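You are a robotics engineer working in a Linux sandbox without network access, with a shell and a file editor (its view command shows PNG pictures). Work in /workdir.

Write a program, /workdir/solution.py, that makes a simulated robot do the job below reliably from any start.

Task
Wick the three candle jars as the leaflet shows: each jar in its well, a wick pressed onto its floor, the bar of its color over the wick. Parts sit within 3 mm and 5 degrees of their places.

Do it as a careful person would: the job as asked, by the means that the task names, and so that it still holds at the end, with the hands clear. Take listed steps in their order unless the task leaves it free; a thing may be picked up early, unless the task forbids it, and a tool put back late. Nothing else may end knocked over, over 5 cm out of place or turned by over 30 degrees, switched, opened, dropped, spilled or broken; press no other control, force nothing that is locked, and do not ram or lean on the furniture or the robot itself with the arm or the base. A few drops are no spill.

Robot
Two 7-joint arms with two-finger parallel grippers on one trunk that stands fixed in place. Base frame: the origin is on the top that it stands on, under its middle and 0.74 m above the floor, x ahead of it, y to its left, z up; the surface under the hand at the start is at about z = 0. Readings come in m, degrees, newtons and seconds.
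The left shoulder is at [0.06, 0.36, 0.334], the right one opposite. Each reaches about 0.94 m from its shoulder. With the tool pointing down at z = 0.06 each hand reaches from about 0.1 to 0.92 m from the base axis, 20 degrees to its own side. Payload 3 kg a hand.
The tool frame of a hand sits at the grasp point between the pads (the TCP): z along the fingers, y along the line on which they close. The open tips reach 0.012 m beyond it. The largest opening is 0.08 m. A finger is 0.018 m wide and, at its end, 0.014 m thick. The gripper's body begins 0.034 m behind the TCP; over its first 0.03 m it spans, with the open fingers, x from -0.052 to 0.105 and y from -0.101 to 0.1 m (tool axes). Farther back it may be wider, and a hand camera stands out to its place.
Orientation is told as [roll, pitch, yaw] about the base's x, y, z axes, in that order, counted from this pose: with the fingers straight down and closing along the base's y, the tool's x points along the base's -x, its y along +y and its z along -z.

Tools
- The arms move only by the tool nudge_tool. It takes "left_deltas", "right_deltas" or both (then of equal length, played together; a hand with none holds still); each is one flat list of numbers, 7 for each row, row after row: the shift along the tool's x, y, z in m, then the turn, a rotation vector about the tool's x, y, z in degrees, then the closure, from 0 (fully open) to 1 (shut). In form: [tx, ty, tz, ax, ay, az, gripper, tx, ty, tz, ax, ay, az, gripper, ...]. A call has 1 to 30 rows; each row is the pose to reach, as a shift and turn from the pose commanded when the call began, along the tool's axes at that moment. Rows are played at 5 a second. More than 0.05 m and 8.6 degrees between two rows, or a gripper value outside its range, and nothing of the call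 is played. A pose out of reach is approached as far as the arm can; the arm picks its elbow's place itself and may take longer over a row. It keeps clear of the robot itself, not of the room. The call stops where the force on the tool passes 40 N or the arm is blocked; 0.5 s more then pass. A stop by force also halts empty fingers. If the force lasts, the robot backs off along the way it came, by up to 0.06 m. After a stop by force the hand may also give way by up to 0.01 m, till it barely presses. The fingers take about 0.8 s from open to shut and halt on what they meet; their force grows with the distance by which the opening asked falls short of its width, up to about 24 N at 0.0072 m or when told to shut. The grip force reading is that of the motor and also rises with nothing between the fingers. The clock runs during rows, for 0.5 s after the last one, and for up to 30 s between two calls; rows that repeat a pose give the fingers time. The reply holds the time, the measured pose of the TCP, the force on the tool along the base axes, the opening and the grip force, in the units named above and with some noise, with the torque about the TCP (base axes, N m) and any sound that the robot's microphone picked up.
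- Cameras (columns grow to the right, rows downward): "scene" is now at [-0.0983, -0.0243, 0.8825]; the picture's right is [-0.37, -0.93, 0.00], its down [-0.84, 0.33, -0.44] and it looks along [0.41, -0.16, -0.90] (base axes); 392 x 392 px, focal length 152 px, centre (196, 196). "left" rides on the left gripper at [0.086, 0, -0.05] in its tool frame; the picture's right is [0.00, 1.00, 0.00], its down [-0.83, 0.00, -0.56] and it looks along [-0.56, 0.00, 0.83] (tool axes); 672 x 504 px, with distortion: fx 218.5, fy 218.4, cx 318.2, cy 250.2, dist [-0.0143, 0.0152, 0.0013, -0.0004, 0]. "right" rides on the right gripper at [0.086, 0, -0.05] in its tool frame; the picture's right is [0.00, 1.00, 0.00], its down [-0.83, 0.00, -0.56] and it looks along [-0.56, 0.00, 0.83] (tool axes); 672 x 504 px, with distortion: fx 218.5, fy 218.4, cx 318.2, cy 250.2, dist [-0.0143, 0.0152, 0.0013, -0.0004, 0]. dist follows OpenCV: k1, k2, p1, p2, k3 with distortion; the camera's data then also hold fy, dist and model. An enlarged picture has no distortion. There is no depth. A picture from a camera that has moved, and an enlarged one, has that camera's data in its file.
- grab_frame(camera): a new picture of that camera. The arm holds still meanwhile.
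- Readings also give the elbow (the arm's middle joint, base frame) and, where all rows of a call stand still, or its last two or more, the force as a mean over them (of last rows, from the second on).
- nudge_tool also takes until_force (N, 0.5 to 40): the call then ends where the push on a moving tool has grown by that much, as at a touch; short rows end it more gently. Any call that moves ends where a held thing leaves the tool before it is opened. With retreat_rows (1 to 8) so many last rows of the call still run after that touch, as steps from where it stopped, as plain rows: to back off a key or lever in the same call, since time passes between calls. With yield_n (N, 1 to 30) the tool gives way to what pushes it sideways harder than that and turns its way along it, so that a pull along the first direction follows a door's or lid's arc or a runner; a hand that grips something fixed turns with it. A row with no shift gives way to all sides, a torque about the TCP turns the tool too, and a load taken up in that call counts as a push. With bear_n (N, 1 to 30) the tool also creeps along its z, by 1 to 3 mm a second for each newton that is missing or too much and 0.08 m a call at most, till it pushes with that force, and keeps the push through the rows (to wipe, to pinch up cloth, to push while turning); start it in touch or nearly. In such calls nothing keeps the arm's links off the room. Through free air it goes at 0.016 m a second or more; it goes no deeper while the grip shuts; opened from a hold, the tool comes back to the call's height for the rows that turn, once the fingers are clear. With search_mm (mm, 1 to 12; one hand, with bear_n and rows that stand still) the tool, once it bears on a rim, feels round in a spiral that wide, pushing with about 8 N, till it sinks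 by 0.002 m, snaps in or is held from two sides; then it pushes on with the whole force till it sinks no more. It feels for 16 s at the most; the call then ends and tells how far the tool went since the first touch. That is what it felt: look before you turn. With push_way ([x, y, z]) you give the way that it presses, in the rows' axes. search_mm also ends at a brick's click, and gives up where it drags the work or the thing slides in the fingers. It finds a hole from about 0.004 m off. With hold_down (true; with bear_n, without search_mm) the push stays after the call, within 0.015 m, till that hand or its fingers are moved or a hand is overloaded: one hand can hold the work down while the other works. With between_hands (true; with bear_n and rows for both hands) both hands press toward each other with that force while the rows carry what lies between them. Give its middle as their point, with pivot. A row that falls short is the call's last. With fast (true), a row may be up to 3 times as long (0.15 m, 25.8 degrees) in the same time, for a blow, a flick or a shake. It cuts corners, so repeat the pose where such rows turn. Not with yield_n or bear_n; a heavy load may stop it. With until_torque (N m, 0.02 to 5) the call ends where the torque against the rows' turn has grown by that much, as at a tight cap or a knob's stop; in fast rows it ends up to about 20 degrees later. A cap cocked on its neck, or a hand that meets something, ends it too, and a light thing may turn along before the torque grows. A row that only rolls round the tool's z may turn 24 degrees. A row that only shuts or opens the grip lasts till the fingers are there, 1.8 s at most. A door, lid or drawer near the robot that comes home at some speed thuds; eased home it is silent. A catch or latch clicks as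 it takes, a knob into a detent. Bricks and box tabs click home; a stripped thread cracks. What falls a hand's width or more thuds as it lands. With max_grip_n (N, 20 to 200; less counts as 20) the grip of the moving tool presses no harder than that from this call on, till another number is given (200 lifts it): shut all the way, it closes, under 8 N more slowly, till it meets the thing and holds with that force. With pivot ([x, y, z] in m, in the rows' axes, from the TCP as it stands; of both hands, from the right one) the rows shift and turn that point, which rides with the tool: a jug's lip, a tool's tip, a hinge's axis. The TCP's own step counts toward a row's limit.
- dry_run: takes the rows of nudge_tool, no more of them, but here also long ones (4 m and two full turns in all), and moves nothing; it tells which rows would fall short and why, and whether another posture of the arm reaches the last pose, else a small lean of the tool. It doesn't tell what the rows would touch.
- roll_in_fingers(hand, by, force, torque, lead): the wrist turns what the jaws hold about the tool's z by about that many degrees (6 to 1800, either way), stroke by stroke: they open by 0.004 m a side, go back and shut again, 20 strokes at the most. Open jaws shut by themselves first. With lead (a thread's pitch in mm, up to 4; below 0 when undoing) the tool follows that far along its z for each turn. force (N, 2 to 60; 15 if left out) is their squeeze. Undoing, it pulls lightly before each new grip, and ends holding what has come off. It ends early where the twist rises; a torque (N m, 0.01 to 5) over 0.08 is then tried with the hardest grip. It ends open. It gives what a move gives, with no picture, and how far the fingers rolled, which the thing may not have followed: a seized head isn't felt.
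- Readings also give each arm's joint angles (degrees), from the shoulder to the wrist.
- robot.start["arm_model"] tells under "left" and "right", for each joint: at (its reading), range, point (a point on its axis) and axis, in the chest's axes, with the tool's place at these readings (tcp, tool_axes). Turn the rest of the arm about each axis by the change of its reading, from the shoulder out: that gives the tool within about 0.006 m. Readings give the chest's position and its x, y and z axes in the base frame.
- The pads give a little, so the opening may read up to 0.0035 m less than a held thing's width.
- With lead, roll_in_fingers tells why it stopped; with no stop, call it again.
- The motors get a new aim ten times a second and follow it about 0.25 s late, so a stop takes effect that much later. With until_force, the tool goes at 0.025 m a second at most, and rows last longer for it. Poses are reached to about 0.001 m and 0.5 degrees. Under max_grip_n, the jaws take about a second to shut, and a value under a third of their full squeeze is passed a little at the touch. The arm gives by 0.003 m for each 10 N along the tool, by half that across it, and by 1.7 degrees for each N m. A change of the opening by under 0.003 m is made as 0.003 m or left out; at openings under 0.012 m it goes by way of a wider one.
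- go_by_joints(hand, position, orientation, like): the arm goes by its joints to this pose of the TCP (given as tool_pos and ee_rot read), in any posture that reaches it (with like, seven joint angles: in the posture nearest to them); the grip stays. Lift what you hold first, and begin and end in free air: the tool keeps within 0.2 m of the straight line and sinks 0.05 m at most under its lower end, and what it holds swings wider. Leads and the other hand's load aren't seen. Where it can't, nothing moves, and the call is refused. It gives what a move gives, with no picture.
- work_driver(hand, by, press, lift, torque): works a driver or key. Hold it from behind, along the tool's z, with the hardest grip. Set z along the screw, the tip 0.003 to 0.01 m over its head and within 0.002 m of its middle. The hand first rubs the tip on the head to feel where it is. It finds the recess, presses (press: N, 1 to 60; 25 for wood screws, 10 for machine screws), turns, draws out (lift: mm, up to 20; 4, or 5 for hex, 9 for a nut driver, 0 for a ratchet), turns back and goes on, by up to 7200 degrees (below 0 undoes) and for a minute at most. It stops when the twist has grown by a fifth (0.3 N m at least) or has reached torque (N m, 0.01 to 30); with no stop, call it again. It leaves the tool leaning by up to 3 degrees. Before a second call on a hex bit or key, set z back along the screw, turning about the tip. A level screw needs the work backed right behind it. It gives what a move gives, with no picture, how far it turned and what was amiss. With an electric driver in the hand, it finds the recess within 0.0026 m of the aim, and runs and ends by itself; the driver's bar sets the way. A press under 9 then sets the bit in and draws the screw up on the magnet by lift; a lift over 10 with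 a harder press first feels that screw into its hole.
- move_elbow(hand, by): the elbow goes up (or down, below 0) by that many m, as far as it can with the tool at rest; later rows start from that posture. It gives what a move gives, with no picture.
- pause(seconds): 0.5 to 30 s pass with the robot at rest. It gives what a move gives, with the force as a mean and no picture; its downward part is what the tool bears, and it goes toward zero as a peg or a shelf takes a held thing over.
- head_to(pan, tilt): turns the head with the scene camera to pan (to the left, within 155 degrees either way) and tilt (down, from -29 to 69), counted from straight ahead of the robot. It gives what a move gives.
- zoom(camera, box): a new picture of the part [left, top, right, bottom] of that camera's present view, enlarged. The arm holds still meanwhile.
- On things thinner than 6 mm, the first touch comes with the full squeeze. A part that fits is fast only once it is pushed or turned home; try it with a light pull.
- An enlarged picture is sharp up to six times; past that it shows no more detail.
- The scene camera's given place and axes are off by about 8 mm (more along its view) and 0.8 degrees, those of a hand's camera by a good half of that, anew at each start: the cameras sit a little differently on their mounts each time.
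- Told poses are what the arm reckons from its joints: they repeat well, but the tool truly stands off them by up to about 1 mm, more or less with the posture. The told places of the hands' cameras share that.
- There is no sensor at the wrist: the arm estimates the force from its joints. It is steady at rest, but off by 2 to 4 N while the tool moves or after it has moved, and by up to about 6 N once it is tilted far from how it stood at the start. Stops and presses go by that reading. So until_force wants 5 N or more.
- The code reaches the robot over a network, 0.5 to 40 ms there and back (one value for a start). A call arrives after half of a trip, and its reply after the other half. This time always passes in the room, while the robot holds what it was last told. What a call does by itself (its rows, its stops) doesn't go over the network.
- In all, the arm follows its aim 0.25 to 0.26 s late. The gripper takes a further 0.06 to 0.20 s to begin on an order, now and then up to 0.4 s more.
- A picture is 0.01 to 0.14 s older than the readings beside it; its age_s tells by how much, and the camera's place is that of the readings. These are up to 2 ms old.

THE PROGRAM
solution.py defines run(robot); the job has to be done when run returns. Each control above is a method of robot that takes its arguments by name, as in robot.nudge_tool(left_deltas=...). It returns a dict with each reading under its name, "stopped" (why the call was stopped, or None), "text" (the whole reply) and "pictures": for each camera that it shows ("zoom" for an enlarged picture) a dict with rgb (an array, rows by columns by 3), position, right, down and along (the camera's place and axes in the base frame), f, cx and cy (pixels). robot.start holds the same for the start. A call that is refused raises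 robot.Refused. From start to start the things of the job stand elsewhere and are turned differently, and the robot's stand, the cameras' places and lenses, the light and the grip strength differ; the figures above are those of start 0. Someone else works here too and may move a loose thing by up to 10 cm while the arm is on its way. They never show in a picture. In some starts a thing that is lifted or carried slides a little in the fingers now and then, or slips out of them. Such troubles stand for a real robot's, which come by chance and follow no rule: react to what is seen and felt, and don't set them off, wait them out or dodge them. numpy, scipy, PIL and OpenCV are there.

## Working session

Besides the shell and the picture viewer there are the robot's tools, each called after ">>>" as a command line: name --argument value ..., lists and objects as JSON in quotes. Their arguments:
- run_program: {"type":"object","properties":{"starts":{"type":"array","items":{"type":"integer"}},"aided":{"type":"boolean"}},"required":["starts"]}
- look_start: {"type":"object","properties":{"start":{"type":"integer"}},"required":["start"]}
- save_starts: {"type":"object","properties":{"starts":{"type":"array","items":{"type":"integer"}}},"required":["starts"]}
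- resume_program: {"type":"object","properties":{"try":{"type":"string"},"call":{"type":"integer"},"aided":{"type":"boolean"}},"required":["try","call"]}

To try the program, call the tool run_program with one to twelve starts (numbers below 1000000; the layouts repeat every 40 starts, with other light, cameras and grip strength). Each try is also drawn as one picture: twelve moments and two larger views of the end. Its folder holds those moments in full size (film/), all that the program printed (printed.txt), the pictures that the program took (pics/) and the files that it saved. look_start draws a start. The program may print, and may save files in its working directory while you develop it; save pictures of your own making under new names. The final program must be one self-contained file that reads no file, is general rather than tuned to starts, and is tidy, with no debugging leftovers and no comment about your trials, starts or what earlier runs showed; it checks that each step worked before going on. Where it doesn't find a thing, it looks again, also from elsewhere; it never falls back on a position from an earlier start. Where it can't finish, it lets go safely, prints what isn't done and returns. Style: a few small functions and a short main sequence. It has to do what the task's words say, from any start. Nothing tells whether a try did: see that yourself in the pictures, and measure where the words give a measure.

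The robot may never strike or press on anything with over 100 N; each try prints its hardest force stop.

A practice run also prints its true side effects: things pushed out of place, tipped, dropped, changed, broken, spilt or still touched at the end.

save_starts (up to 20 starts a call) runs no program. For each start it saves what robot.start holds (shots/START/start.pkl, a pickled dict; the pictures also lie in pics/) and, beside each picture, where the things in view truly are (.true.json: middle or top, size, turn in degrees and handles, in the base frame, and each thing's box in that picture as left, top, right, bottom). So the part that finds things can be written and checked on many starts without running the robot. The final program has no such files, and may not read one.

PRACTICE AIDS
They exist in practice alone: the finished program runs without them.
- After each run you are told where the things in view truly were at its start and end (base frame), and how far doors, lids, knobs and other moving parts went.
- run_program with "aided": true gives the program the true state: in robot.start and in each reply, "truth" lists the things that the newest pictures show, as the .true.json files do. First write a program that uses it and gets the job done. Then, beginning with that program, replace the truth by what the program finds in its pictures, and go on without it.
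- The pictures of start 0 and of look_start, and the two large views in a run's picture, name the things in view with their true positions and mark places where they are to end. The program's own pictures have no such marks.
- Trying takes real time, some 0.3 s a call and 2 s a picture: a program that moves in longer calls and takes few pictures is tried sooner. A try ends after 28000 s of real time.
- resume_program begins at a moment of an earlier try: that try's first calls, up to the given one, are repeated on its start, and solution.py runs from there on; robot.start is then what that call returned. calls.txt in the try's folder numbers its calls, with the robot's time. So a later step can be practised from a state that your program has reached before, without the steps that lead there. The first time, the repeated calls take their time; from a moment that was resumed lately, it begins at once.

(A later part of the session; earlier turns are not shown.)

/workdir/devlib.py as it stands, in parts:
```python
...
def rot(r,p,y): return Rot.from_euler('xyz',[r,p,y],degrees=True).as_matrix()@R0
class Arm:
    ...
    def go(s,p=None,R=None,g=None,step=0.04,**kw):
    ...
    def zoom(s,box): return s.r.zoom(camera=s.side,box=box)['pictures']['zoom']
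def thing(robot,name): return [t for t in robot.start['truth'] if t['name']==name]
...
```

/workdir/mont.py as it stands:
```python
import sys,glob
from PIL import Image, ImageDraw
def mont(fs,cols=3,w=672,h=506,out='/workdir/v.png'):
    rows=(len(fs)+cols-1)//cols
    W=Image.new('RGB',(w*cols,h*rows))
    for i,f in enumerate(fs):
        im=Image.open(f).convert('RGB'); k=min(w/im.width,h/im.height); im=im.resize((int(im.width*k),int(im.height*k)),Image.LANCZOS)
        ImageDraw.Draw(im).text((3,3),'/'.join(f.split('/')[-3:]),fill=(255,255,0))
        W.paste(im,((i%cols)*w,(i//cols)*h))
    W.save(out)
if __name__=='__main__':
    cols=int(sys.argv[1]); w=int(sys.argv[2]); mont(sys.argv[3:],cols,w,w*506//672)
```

View /workdir/v.png

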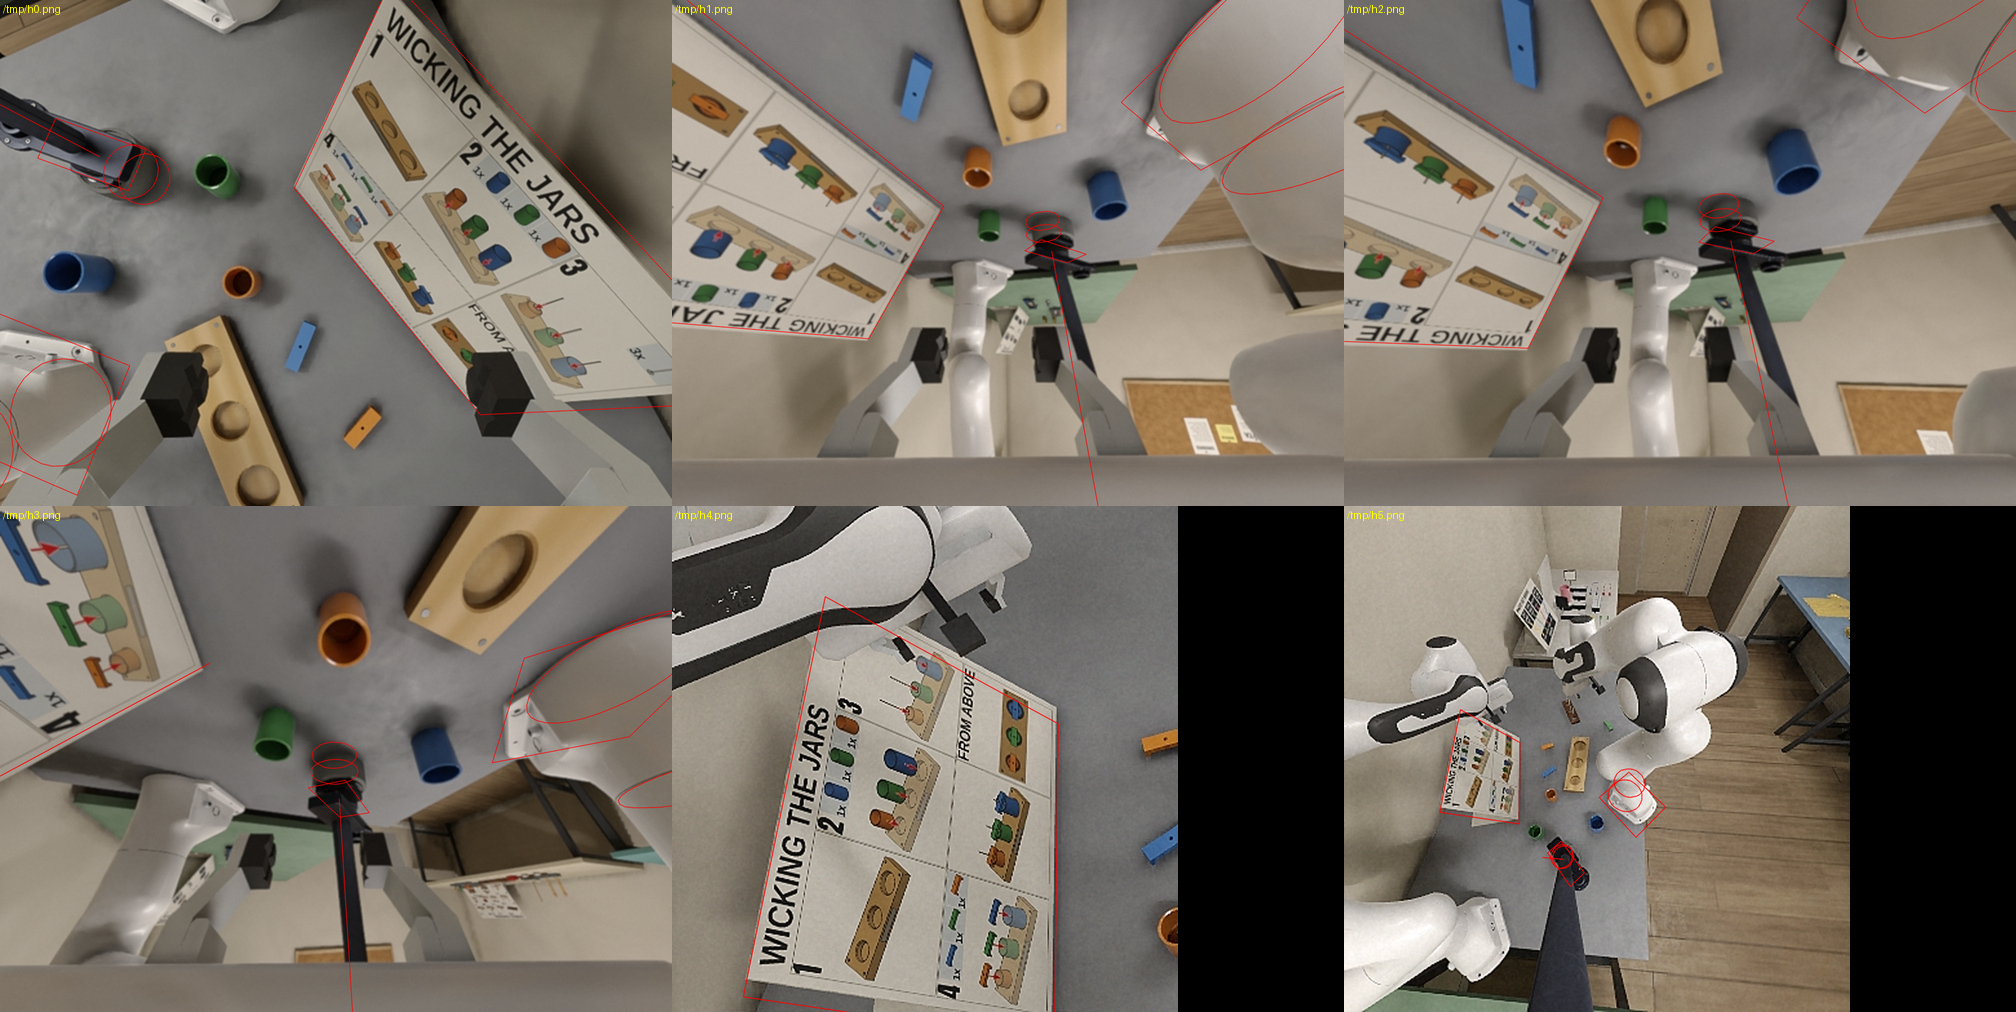

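```bash
cd /workdir; cat >> devlib.py <<'E'
def fine(A,p,R):
    for k in range(3):
        A.go(p,R)
        if np.linalg.norm(A.p-p)<0.0005: break
def tr(d,*names):
    for t in d.get('truth',[]):
        if any(n in t['name'] for n in names): print('   TRUE',t['name'],t['centre'],t['yaw'],t['tilt'],t['foot_top_z'])
def snd(d): print('   ',[l for l in d['text'].split('\n') if not l.startswith(('left_','right_','right j','chest','head','time'))], d['right_grasp_force'])
E
cat > exp.py <<'E'
def run(robot):
    L=Arm(robot,'left'); A=Arm(robot,'right')
    L.go([0.45,0.05,0.45])
    a=np.radians(-45.59); u=np.array([np.cos(a),np.sin(a),0]); c=np.array([0.30566,-0.28814,0]); Z=np.array([0,0,1.])
    well=c-0.095*u; T=30; Rw=rot(0,T,44.4)
    def pic(*n):
        d=robot.zoom(camera='right',box=[198,200,438,420]); tr(d,*n)
    j=np.array(thing(robot,'orange candle jar')[0]['centre'])*[1,1,0]
    R=rot(0,T,54)
    A.go([.42,-.3,.2],rot(0,T,10)); A.go(j+Z*.1,R); pic('orange c'); fine(A,j+Z*.036,R); pic(); A.go(g=1); snd(A.last)
    A.go(j+Z*.08); pic('orange c'); fine(A,well+Z*.068,Rw); pic('orange c'); print(A.last['right_joint angles'])
    snd(A.go(well+Z*.04,Rw,until_force=8)); pic('orange c'); A.go(g=0.2); A.go(well+Z*.15); pic('orange c')
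    w=np.array(thing(robot,'wick')[0]['centre'])*[1,1,0]; R=rot(0,T,-18+90)
    A.go(w+Z*.15,R,g=.7); pic('wick'); fine(A,w+Z*.088,R); pic(); A.go(g=1); snd(A.last); A.go(w+Z*.16); pic('wick')
    A.go(well+Z*.16,Rw); pic('wick'); fine(A,well+Z*.11,Rw); pic('wick'); print(A.last['right_joint angles'])
    snd(A.go(well+Z*.09,Rw,until_force=6)); pic('wick')
    snd(A.go(well+Z*.09,Rw,until_force=8)); snd(robot.pause(seconds=1)); pic('wick')
    A.go(A.p+Z*.008); pic('wick','orange c'); A.go(A.p-Z*.004); A.go(g=.7); A.go(well+Z*.16); pic('wick','orange c')
    b=thing(robot,'orange centering bar')[0]; p=np.array(b['centre'])*[1,1,0]; R=rot(0,T,b['yaw']+90)
    A.go(p+Z*.16,R,g=0); A.go(p+Z*.07,R); pic('orange c'); fine(A,p+Z*.018,R); pic(); A.go(g=1); snd(A.last); A.go(p+Z*.14); pic('orange c')
    fine(A,well+Z*.135,Rw); pic('orange c'); snd(A.go(well+Z*.1,Rw,until_force=5)); pic('orange c');snd(A.go(well+Z*.06,Rw,until_force=5)); pic('orange c','wick')
    A.go(g=0.1); pic('orange c'); A.go(well+Z*.15); pic('orange c','wick')
E
cat devlib.py exp.py > solution.py
```

```text
(no output)
```

>>> run_program --starts '[7]' --aided true

```text
start 7: the program ran to its end; ended at 54 s after 65 calls; force stops 0; side effects: none; picture: runs/010_start7/film.png
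truly, at the start (base frame, m): orange candle jar middle [0.248, -0.099, 0.023], turned -118.0 degrees; orange centering bar middle [0.48, -0.232, 0.008], turned -112.0 degrees; green candle jar middle [0.158, 0.034, 0.029], turned -87.0 degrees; green centering bar middle [0.378, -0.555, 0.008], turned 167.0 degrees; blue candle jar middle [0.025, -0.166, 0.035], turned -77.0 degrees; blue centering bar middle [0.358, -0.157, 0.008], turned 88.0 degrees; wick middle [0.537, -0.446, 0.052], turned -18.0 degrees; wick middle [0.589, -0.463, 0.052], turned -18.0 degrees; wick middle [0.642, -0.48, 0.052], turned -18.0 degrees; leaflet middle [0.493, 0.038, 0.133], turned -31.0 degrees; wick holder middle [0.589, -0.463, 0.007], turned -18.0 degrees
truly, at the end (base frame, m): orange candle jar middle [0.238, -0.221, 0.033], turned -128.0 degrees; orange centering bar middle [0.238, -0.221, 0.057], turned -46.0 degrees; green candle jar middle [0.158, 0.034, 0.029], turned -87.0 degrees; green centering bar middle [0.378, -0.555, 0.008], turned 167.0 degrees; blue candle jar middle [0.025, -0.166, 0.035], turned -77.0 degrees; blue centering bar middle [0.358, -0.157, 0.008], turned 88.0 degrees; wick middle [0.238, -0.221, 0.063], turned -45.0 degrees; wick middle [0.589, -0.463, 0.052], turned -18.0 degrees; wick middle [0.642, -0.48, 0.052], turned -18.0 degrees; leaflet middle [0.493, 0.038, 0.133], turned -31.0 degrees; wick holder middle [0.589, -0.463, 0.007], turned -18.0 degrees
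r [0.238, -0.221, 0.033] -128.0 0 [0.01, 0.056]
   TRUE orange centering bar [0.478, -0.232, 0.13] -112.0 0 [0.122, 0.137]
go [ 0.2392 -0.2203  0.135 ] -> [ 0.2396 -0.2198  0.1354] [-0.2, 30.1, 44.3] w 0.058 F [1.8 0.8 0.1] None t 46.0 []
go [ 0.2392 -0.2203  0.135 ] -> [ 0.2395 -0.22    0.1345] [0.4, 29.7, 44.5] w 0.058 F [0.9 1.1 0.1] None t 46.7 []
go [ 0.2392 -0.2203  0.135 ] -> [ 0.2395 -0.22    0.1351] [-0.1, 30.2, 44.2] w 0.058 F [0.7 0.8 0.9] None t 47.4 []
   TRUE orange candle jar [0.238, -0.221, 0.033] -128.0 0 [0.01, 0.056]
   TRUE orange centering bar [0.239, -0.221, 0.125] -46.0 0 [0.117, 0.133]
go [ 0.2392 -0.2203  0.1   ] -> [ 0.239  -0.2207  0.1002] [-0.1, 29.7, 44.3] w 0.058 F [ 1.  -0.6  1.8] None t 49.4 []
    [] 28.1
   TRUE orange candle jar [0.238, -0.221, 0.033] -128.0 0 [0.01, 0.056]
   TRUE orange centering bar [0.238, -0.222, 0.09] -46.0 0 [0.083, 0.098]
go [ 0.2392 -0.2203  0.06  ] -> [ 0.2386 -0.2201  0.0665] [-0.2, 29.7, 44.2] w 0.058 F [ 0.9 -0.3  2.6] stopped in row 2 (right hand): the force on the tool changed by as much as was asked; the commanded pose now lies on the row's line, as far along as the tool got t 51.7 []
    ["stopped in row 2 (right hand): the force on the tool changed by as much as was asked; the commanded pose now lies on the row's line, as far along as the tool got"] 27.9
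   TRUE orange candle jar [0.238, -0.221, 0.033] -128.0 0 [0.01, 0.056]
   TRUE orange centering bar [0.238, -0.221, 0.057] -46.0 0 [0.049, 0.064]
   TRUE wick [0.238, -0.221, 0.063] -45.0 0 [0.017, 0.109]
   TRUE wick [0.589, -0.463, 0.052] -18.0 0 [0.006, 0.098]
   TRUE wick [0.642, -0.48, 0.052] -18.0 0 [0.006, 0.098]
   TRUE wick holder [0.589, -0.463, 0.007] -18.0 0 [0.0, 0.014]
go [ 0.2386 -0.2201  0.0665] -> [ 0.2386 -0.22    0.0664] [-0.2, 30.2, 44.2] w 0.0718 F [1.3 0.4 0.9] None t 52.7 []
   TRUE orange candle jar [0.238, -0.221, 0.033] -128.0 0 [0.01, 0.056]
   TRUE orange centering bar [0.238, -0.221, 0.057] -46.0 0 [0.049, 0.064]
go [ 0.2392 -0.2203  0.15  ] -> [ 0.2387 -0.2207  0.1499] [-0.2, 30.0, 44.3] w 0.0718 F [1.  1.2 0. ] None t 53.8 []
   TRUE orange candle jar [0.238, -0.221, 0.033] -128.0 0 [0.01, 0.056]
   TRUE orange centering bar [0.238, -0.221, 0.057] -46.0 0 [0.049, 0.064]
   TRUE wick [0.238, -0.221, 0.063] -45.0 0 [0.017, 0.109]
   TRUE wick [0.589, -0.463, 0.052] -18.0 0 [0.006, 0.098]
   TRUE wick [0.642, -0.48, 0.052] -18.0 0 [0.006, 0.098]
   TRUE wick holder [0.589, -0.463, 0.007] -18.0 0 [0.0, 0.014]
```

```bash
cd /workdir; D=$(ls -d runs/*|tail -1); grep -v "holder\|0.589\|0.642" $D/printed.txt | cut -c1-230 | sed 's/; the commanded pose.*got//' | head -90; python3 mont.py 5 400 $D/pics/*zoom.png
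```

```text
go [0.45 0.05 0.45] -> [0.4497 0.0498 0.4499] [-0.2, -0.1, 0.0] w 0.0799 F [-0.3 -0.7 -2.2] None t 1.8 []
go [ 0.42 -0.3   0.2 ] -> [ 0.4195 -0.2995  0.1994] [-0.1, 30.0, 9.9] w 0.0799 F [0.3 0.  0.4] None t 3.4 []
go [ 0.248 -0.099  0.1  ] -> [ 0.2477 -0.0995  0.1014] [-0.2, 30.0, 54.0] w 0.0799 F [1.  1.5 2.2] None t 5.6 []
   TRUE orange candle jar [0.248, -0.099, 0.023] -118.0 0 [0.0, 0.046]
   TRUE orange centering bar [0.48, -0.232, 0.008] -112.0 0 [0.0, 0.015]
go [ 0.248 -0.099  0.036] -> [ 0.2485 -0.0991  0.0356] [0.3, 30.2, 54.1] w 0.0799 F [0.6 0.9 1.2] None t 6.5 []
go [ 0.248 -0.099  0.036] -> [ 0.2478 -0.0986  0.0361] [0.2, 30.0, 54.1] w 0.0799 F [0.7 0.4 0.7] None t 7.2 []
go [ 0.2478 -0.0986  0.0361] -> [ 0.2478 -0.0987  0.0361] [0.2, 29.6, 54.0] w 0.0443 F [0.7 0.3 0.4] None t 8.9 []
    [] 28.0
go [ 0.248 -0.099  0.08 ] -> [ 0.2477 -0.099   0.0799] [0.2, 29.6, 54.0] w 0.0443 F [ 0.7 -0.2 -0.5] None t 9.8 []
   TRUE orange candle jar [0.247, -0.099, 0.067] -118.0 0 [0.044, 0.09]
   TRUE orange centering bar [0.48, -0.232, 0.008] -112.0 0 [0.0, 0.015]
go [ 0.2392 -0.2203  0.068 ] -> [ 0.2392 -0.2204  0.0682] [-0.3, 30.2, 44.3] w 0.0443 F [0.1 0.8 0.5] None t 11.2 []
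   TRUE orange candle jar [0.239, -0.221, 0.055] -128.0 1 [0.032, 0.079]
   TRUE orange centering bar [0.48, -0.232, 0.008] -112.0 0 [0.0, 0.015]
[8.6, 1.6, 30.2, 165.9, -5.6, 42.9, -0.3]
go [ 0.2392 -0.2203  0.04  ] -> [ 0.2393 -0.2207  0.0459] [-0.3, 29.9, 44.3] w 0.0443 F [ 0.6 -0.1  1.6] stopped in row 1 (right hand): the force on the tool changed by as much as was asked; the commanded pose now lies on the row'
    ["stopped in row 1 (right hand): the force on the tool changed by as much as was asked"] 28.3
   TRUE orange candle jar [0.239, -0.221, 0.033] -128.0 0 [0.01, 0.056]
   TRUE orange centering bar [0.48, -0.232, 0.008] -112.0 0 [0.0, 0.015]
go [ 0.2393 -0.2207  0.0459] -> [ 0.2397 -0.2203  0.0457] [-0.3, 29.9, 44.3] w 0.0643 F [0.  0.  0.3] None t 14.0 []
go [ 0.2392 -0.2203  0.15  ] -> [ 0.2391 -0.2203  0.1498] [-0.3, 29.6, 44.4] w 0.0643 F [0.  0.3 1.2] None t 15.1 []
   TRUE orange candle jar [0.239, -0.221, 0.033] -128.0 0 [0.01, 0.056]
   TRUE orange centering bar [0.48, -0.232, 0.008] -112.0 0 [0.0, 0.015]
go [ 0.537 -0.446  0.15 ] -> [ 0.5363 -0.4468  0.1482] [0.4, 30.3, 71.8] w 0.0241 F [-0.4  1.  -0.4] None t 17.8 []
   TRUE wick [0.537, -0.446, 0.052] -18.0 0 [0.006, 0.098]
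go [ 0.537 -0.446  0.088] -> [ 0.5385 -0.4458  0.0885] [0.1, 29.8, 72.1] w 0.0241 F [1.3 1.6 0.8] None t 18.8 []
go [ 0.537 -0.446  0.088] -> [ 0.5359 -0.4462  0.0877] [0.1, 29.7, 72.2] w 0.0241 F [1.  0.9 0.4] None t 19.5 []
go [ 0.537 -0.446  0.088] -> [ 0.5375 -0.4461  0.0878] [-0.2, 30.4, 72.0] w 0.0241 F [0.6 0.7 1.1] None t 20.2 []
go [ 0.5375 -0.4461  0.0878] -> [ 0.5375 -0.4461  0.0877] [-0.2, 30.4, 72.0] w 0.0025 F [0.5 0.7 1.1] None t 21.4 []
    [] 28.6
go [ 0.537 -0.446  0.16 ] -> [ 0.5366 -0.446   0.1597] [-0.1, 30.3, 72.0] w 0.0025 F [ 1.2  0.7 -0.2] None t 22.3 []
   TRUE wick [0.536, -0.446, 0.124] -18.0 0 [0.078, 0.17]
go [ 0.2392 -0.2203  0.16  ] -> [ 0.2387 -0.2211  0.1605] [-0.1, 30.1, 44.3] w 0.0025 F [1.3 0.7 0.9] None t 24.9 []
   TRUE wick [0.238, -0.221, 0.124] -46.0 0 [0.078, 0.17]
go [ 0.2392 -0.2203  0.11  ] -> [ 0.2395 -0.2194  0.1102] [-0.1, 30.0, 44.4] w 0.0025 F [-0.1  0.2  2. ] None t 25.9 []
go [ 0.2392 -0.2203  0.11  ] -> [ 0.2394 -0.2206  0.1095] [0.0, 30.0, 44.3] w 0.0025 F [0.5 0.4 0. ] None t 26.6 []
go [ 0.2392 -0.2203  0.11  ] -> [ 0.2392 -0.2202  0.1095] [0.0, 30.1, 44.4] w 0.0025 F [0.3 1.  0.1] None t 27.3 []
   TRUE wick [0.239, -0.22, 0.074] -46.0 0 [0.028, 0.12]
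[10.0, -9.7, 31.7, 166.6, 3.6, 51.8, -7.5]
go [ 0.2392 -0.2203  0.09  ] -> [ 0.2387 -0.2202  0.0991] [0.0, 30.1, 44.4] w 0.0025 F [ 0.9 -0.4  0.6] stopped in row 1 (right hand): the force on the tool changed by as much as was asked; the commanded pose now lies on the row's
    ['heard: snap', "stopped in row 1 (right hand): the force on the tool changed by as much as was asked"] 28.0
   TRUE wick [0.239, -0.22, 0.063] -45.0 0 [0.017, 0.109]
go [ 0.2392 -0.2203  0.09  ] -> [ 0.2393 -0.2197  0.0989] [-0.1, 30.0, 44.3] w 0.0025 F [0.7 0.1 2. ] stopped in row 1 (right hand): the force on the tool changed by as much as was asked; the commanded pose now lies on the row's l
    ["stopped in row 1 (right hand): the force on the tool changed by as much as was asked"] 28.0
    [] 27.7
   TRUE wick [0.239, -0.22, 0.063] -45.0 0 [0.017, 0.109]
go [ 0.2393 -0.2197  0.1069] -> [ 0.239 -0.22   0.106] [-0.1, 30.0, 44.3] w 0.0025 F [ 1.5  0.1 -0.5] None t 31.9 []
   TRUE orange candle jar [0.239, -0.221, 0.04] -128.0 0 [0.017, 0.064]
   TRUE orange centering bar [0.48, -0.232, 0.008] -112.0 0 [0.0, 0.015]
   TRUE wick [0.239, -0.22, 0.071] -45.0 0 [0.024, 0.117]
go [ 0.239 -0.22   0.102] -> [ 0.2393 -0.2196  0.1024] [-0.1, 30.0, 44.3] w 0.0025 F [ 1.3 -0.2  1. ] None t 32.7 []
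go [ 0.2393 -0.2196  0.1024] -> [ 0.2394 -0.2196  0.1023] [-0.1, 30.0, 44.3] w 0.0236 F [ 1.2 -0.2  1.6] None t 33.8 []
go [ 0.2392 -0.2203  0.16  ] -> [ 0.2387 -0.2206  0.1601] [0.0, 29.8, 44.3] w 0.0236 F [ 0.2 -0.3  1.4] None t 34.7 []
   TRUE orange candle jar [0.238, -0.221, 0.033] -128.0 0 [0.01, 0.056]
   TRUE orange centering bar [0.48, -0.232, 0.008] -112.0 0 [0.0, 0.015]
   TRUE wick [0.238, -0.221, 0.063] -45.0 0 [0.017, 0.109]
go [ 0.48  -0.232  0.16 ] -> [ 0.4809 -0.2316  0.1595] [0.2, 30.3, -21.8] w 0.0797 F [ 0.1  1.  -0.1] None t 37.1 []
go [ 0.48  -0.232  0.07 ] -> [ 0.4797 -0.2327  0.0696] [-0.3, 30.1, -21.9] w 0.0797 F [0.9 0.2 0.9] None t 38.2 []
   TRUE orange candle jar [0.238, -0.221, 0.033] -128.0 0 [0.01, 0.056]
   TRUE orange centering bar [0.48, -0.232, 0.008] -112.0 0 [0.0, 0.015]
go [ 0.48  -0.232  0.018] -> [ 0.4804 -0.2313  0.0186] [0.0, 29.6, -22.3] w 0.0797 F [-0.1  0.5  0.5] None t 39.2 []
go [ 0.48  -0.232  0.018] -> [ 0.4794 -0.232   0.0184] [0.2, 30.0, -21.7] w 0.0797 F [-0.2  0.2  0.1] None t 39.9 []
go [ 0.48  -0.232  0.018] -> [ 0.4804 -0.2326  0.0176] [0.2, 30.0, -21.7] w 0.0797 F [0.1 0.4 0.7] None t 40.6 []
go [ 0.4804 -0.2326  0.0176] -> [ 0.4804 -0.2322  0.0175] [-0.3, 30.1, -22.0] w 0.058 F [ 0.4 -0.2  0.6] None t 42.3 []
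    [] 27.8
go [ 0.48  -0.232  0.14 ] -> [ 0.4795 -0.2324  0.14  ] [-0.3, 30.1, -22.0] w 0.058 F [ 0.1 -0.5  0. ] None t 43.6 []
   TRUE orange candle jar [0.238, -0.221, 0.033] -128.0 0 [0.01, 0.056]
   TRUE orange centering bar [0.478, -0.232, 0.13] -112.0 0 [0.122, 0.137]
go [ 0.2392 -0.2203  0.135 ] -> [ 0.2396 -0.2198  0.1354] [-0.2, 30.1, 44.3] w 0.058 F [1.8 0.8 0.1] None t 46.0 []
go [ 0.2392 -0.2203  0.135 ] -> [ 0.2395 -0.22    0.1345] [0.4, 29.7, 44.5] w 0.058 F [0.9 1.1 0.1] None t 46.7 []
go [ 0.2392 -0.2203  0.135 ] -> [ 0.2395 -0.22    0.1351] [-0.1, 30.2, 44.2] w 0.058 F [0.7 0.8 0.9] None t 47.4 []
   TRUE orange candle jar [0.238, -0.221, 0.033] -128.0 0 [0.01, 0.056]
   TRUE orange centering bar [0.239, -0.221, 0.125] -46.0 0 [0.117, 0.133]
go [ 0.2392 -0.2203  0.1   ] -> [ 0.239  -0.2207  0.1002] [-0.1, 29.7, 44.3] w 0.058 F [ 1.  -0.6  1.8] None t 49.4 []
    [] 28.1
   TRUE orange candle jar [0.238, -0.221, 0.033] -128.0 0 [0.01, 0.056]
   TRUE orange centering bar [0.238, -0.222, 0.09] -46.0 0 [0.083, 0.098]
go [ 0.2392 -0.2203  0.06  ] -> [ 0.2386 -0.2201  0.0665] [-0.2, 29.7, 44.2] w 0.058 F [ 0.9 -0.3  2.6] stopped in row 2 (right hand): the force on the tool changed by as much as was asked; the commanded pose now lies on the row's
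    ["stopped in row 2 (right hand): the force on the tool changed by as much as was asked"] 27.9
   TRUE orange candle jar [0.238, -0.221, 0.033] -128.0 0 [0.01, 0.056]
   TRUE orange centering bar [0.238, -0.221, 0.057] -46.0 0 [0.049, 0.064]
   TRUE wick [0.238, -0.221, 0.063] -45.0 0 [0.017, 0.109]
go [ 0.2386 -0.2201  0.0665] -> [ 0.2386 -0.22    0.0664] [-0.2, 30.2, 44.2] w 0.0718 F [1.3 0.4 0.9] None t 52.7 []
   TRUE orange candle jar [0.238, -0.221, 0.033] -128.0 0 [0.01, 0.056]
   TRUE orange centering bar [0.238, -0.221, 0.057] -46.0 0 [0.049, 0.064]
go [ 0.2392 -0.2203  0.15  ] -> [ 0.2387 -0.2207  0.1499] [-0.2, 30.0, 44.3] w 0.0718 F [1.  1.2 0. ] None t 53.8 []
   TRUE orange candle jar [0.238, -0.221, 0.033] -128.0 0 [0.01, 0.056]
   TRUE orange centering bar [0.238, -0.221, 0.057] -46.0 0 [0.049, 0.064]
   TRUE wick [0.238, -0.221, 0.063] -45.0 0 [0.017, 0.109]
```

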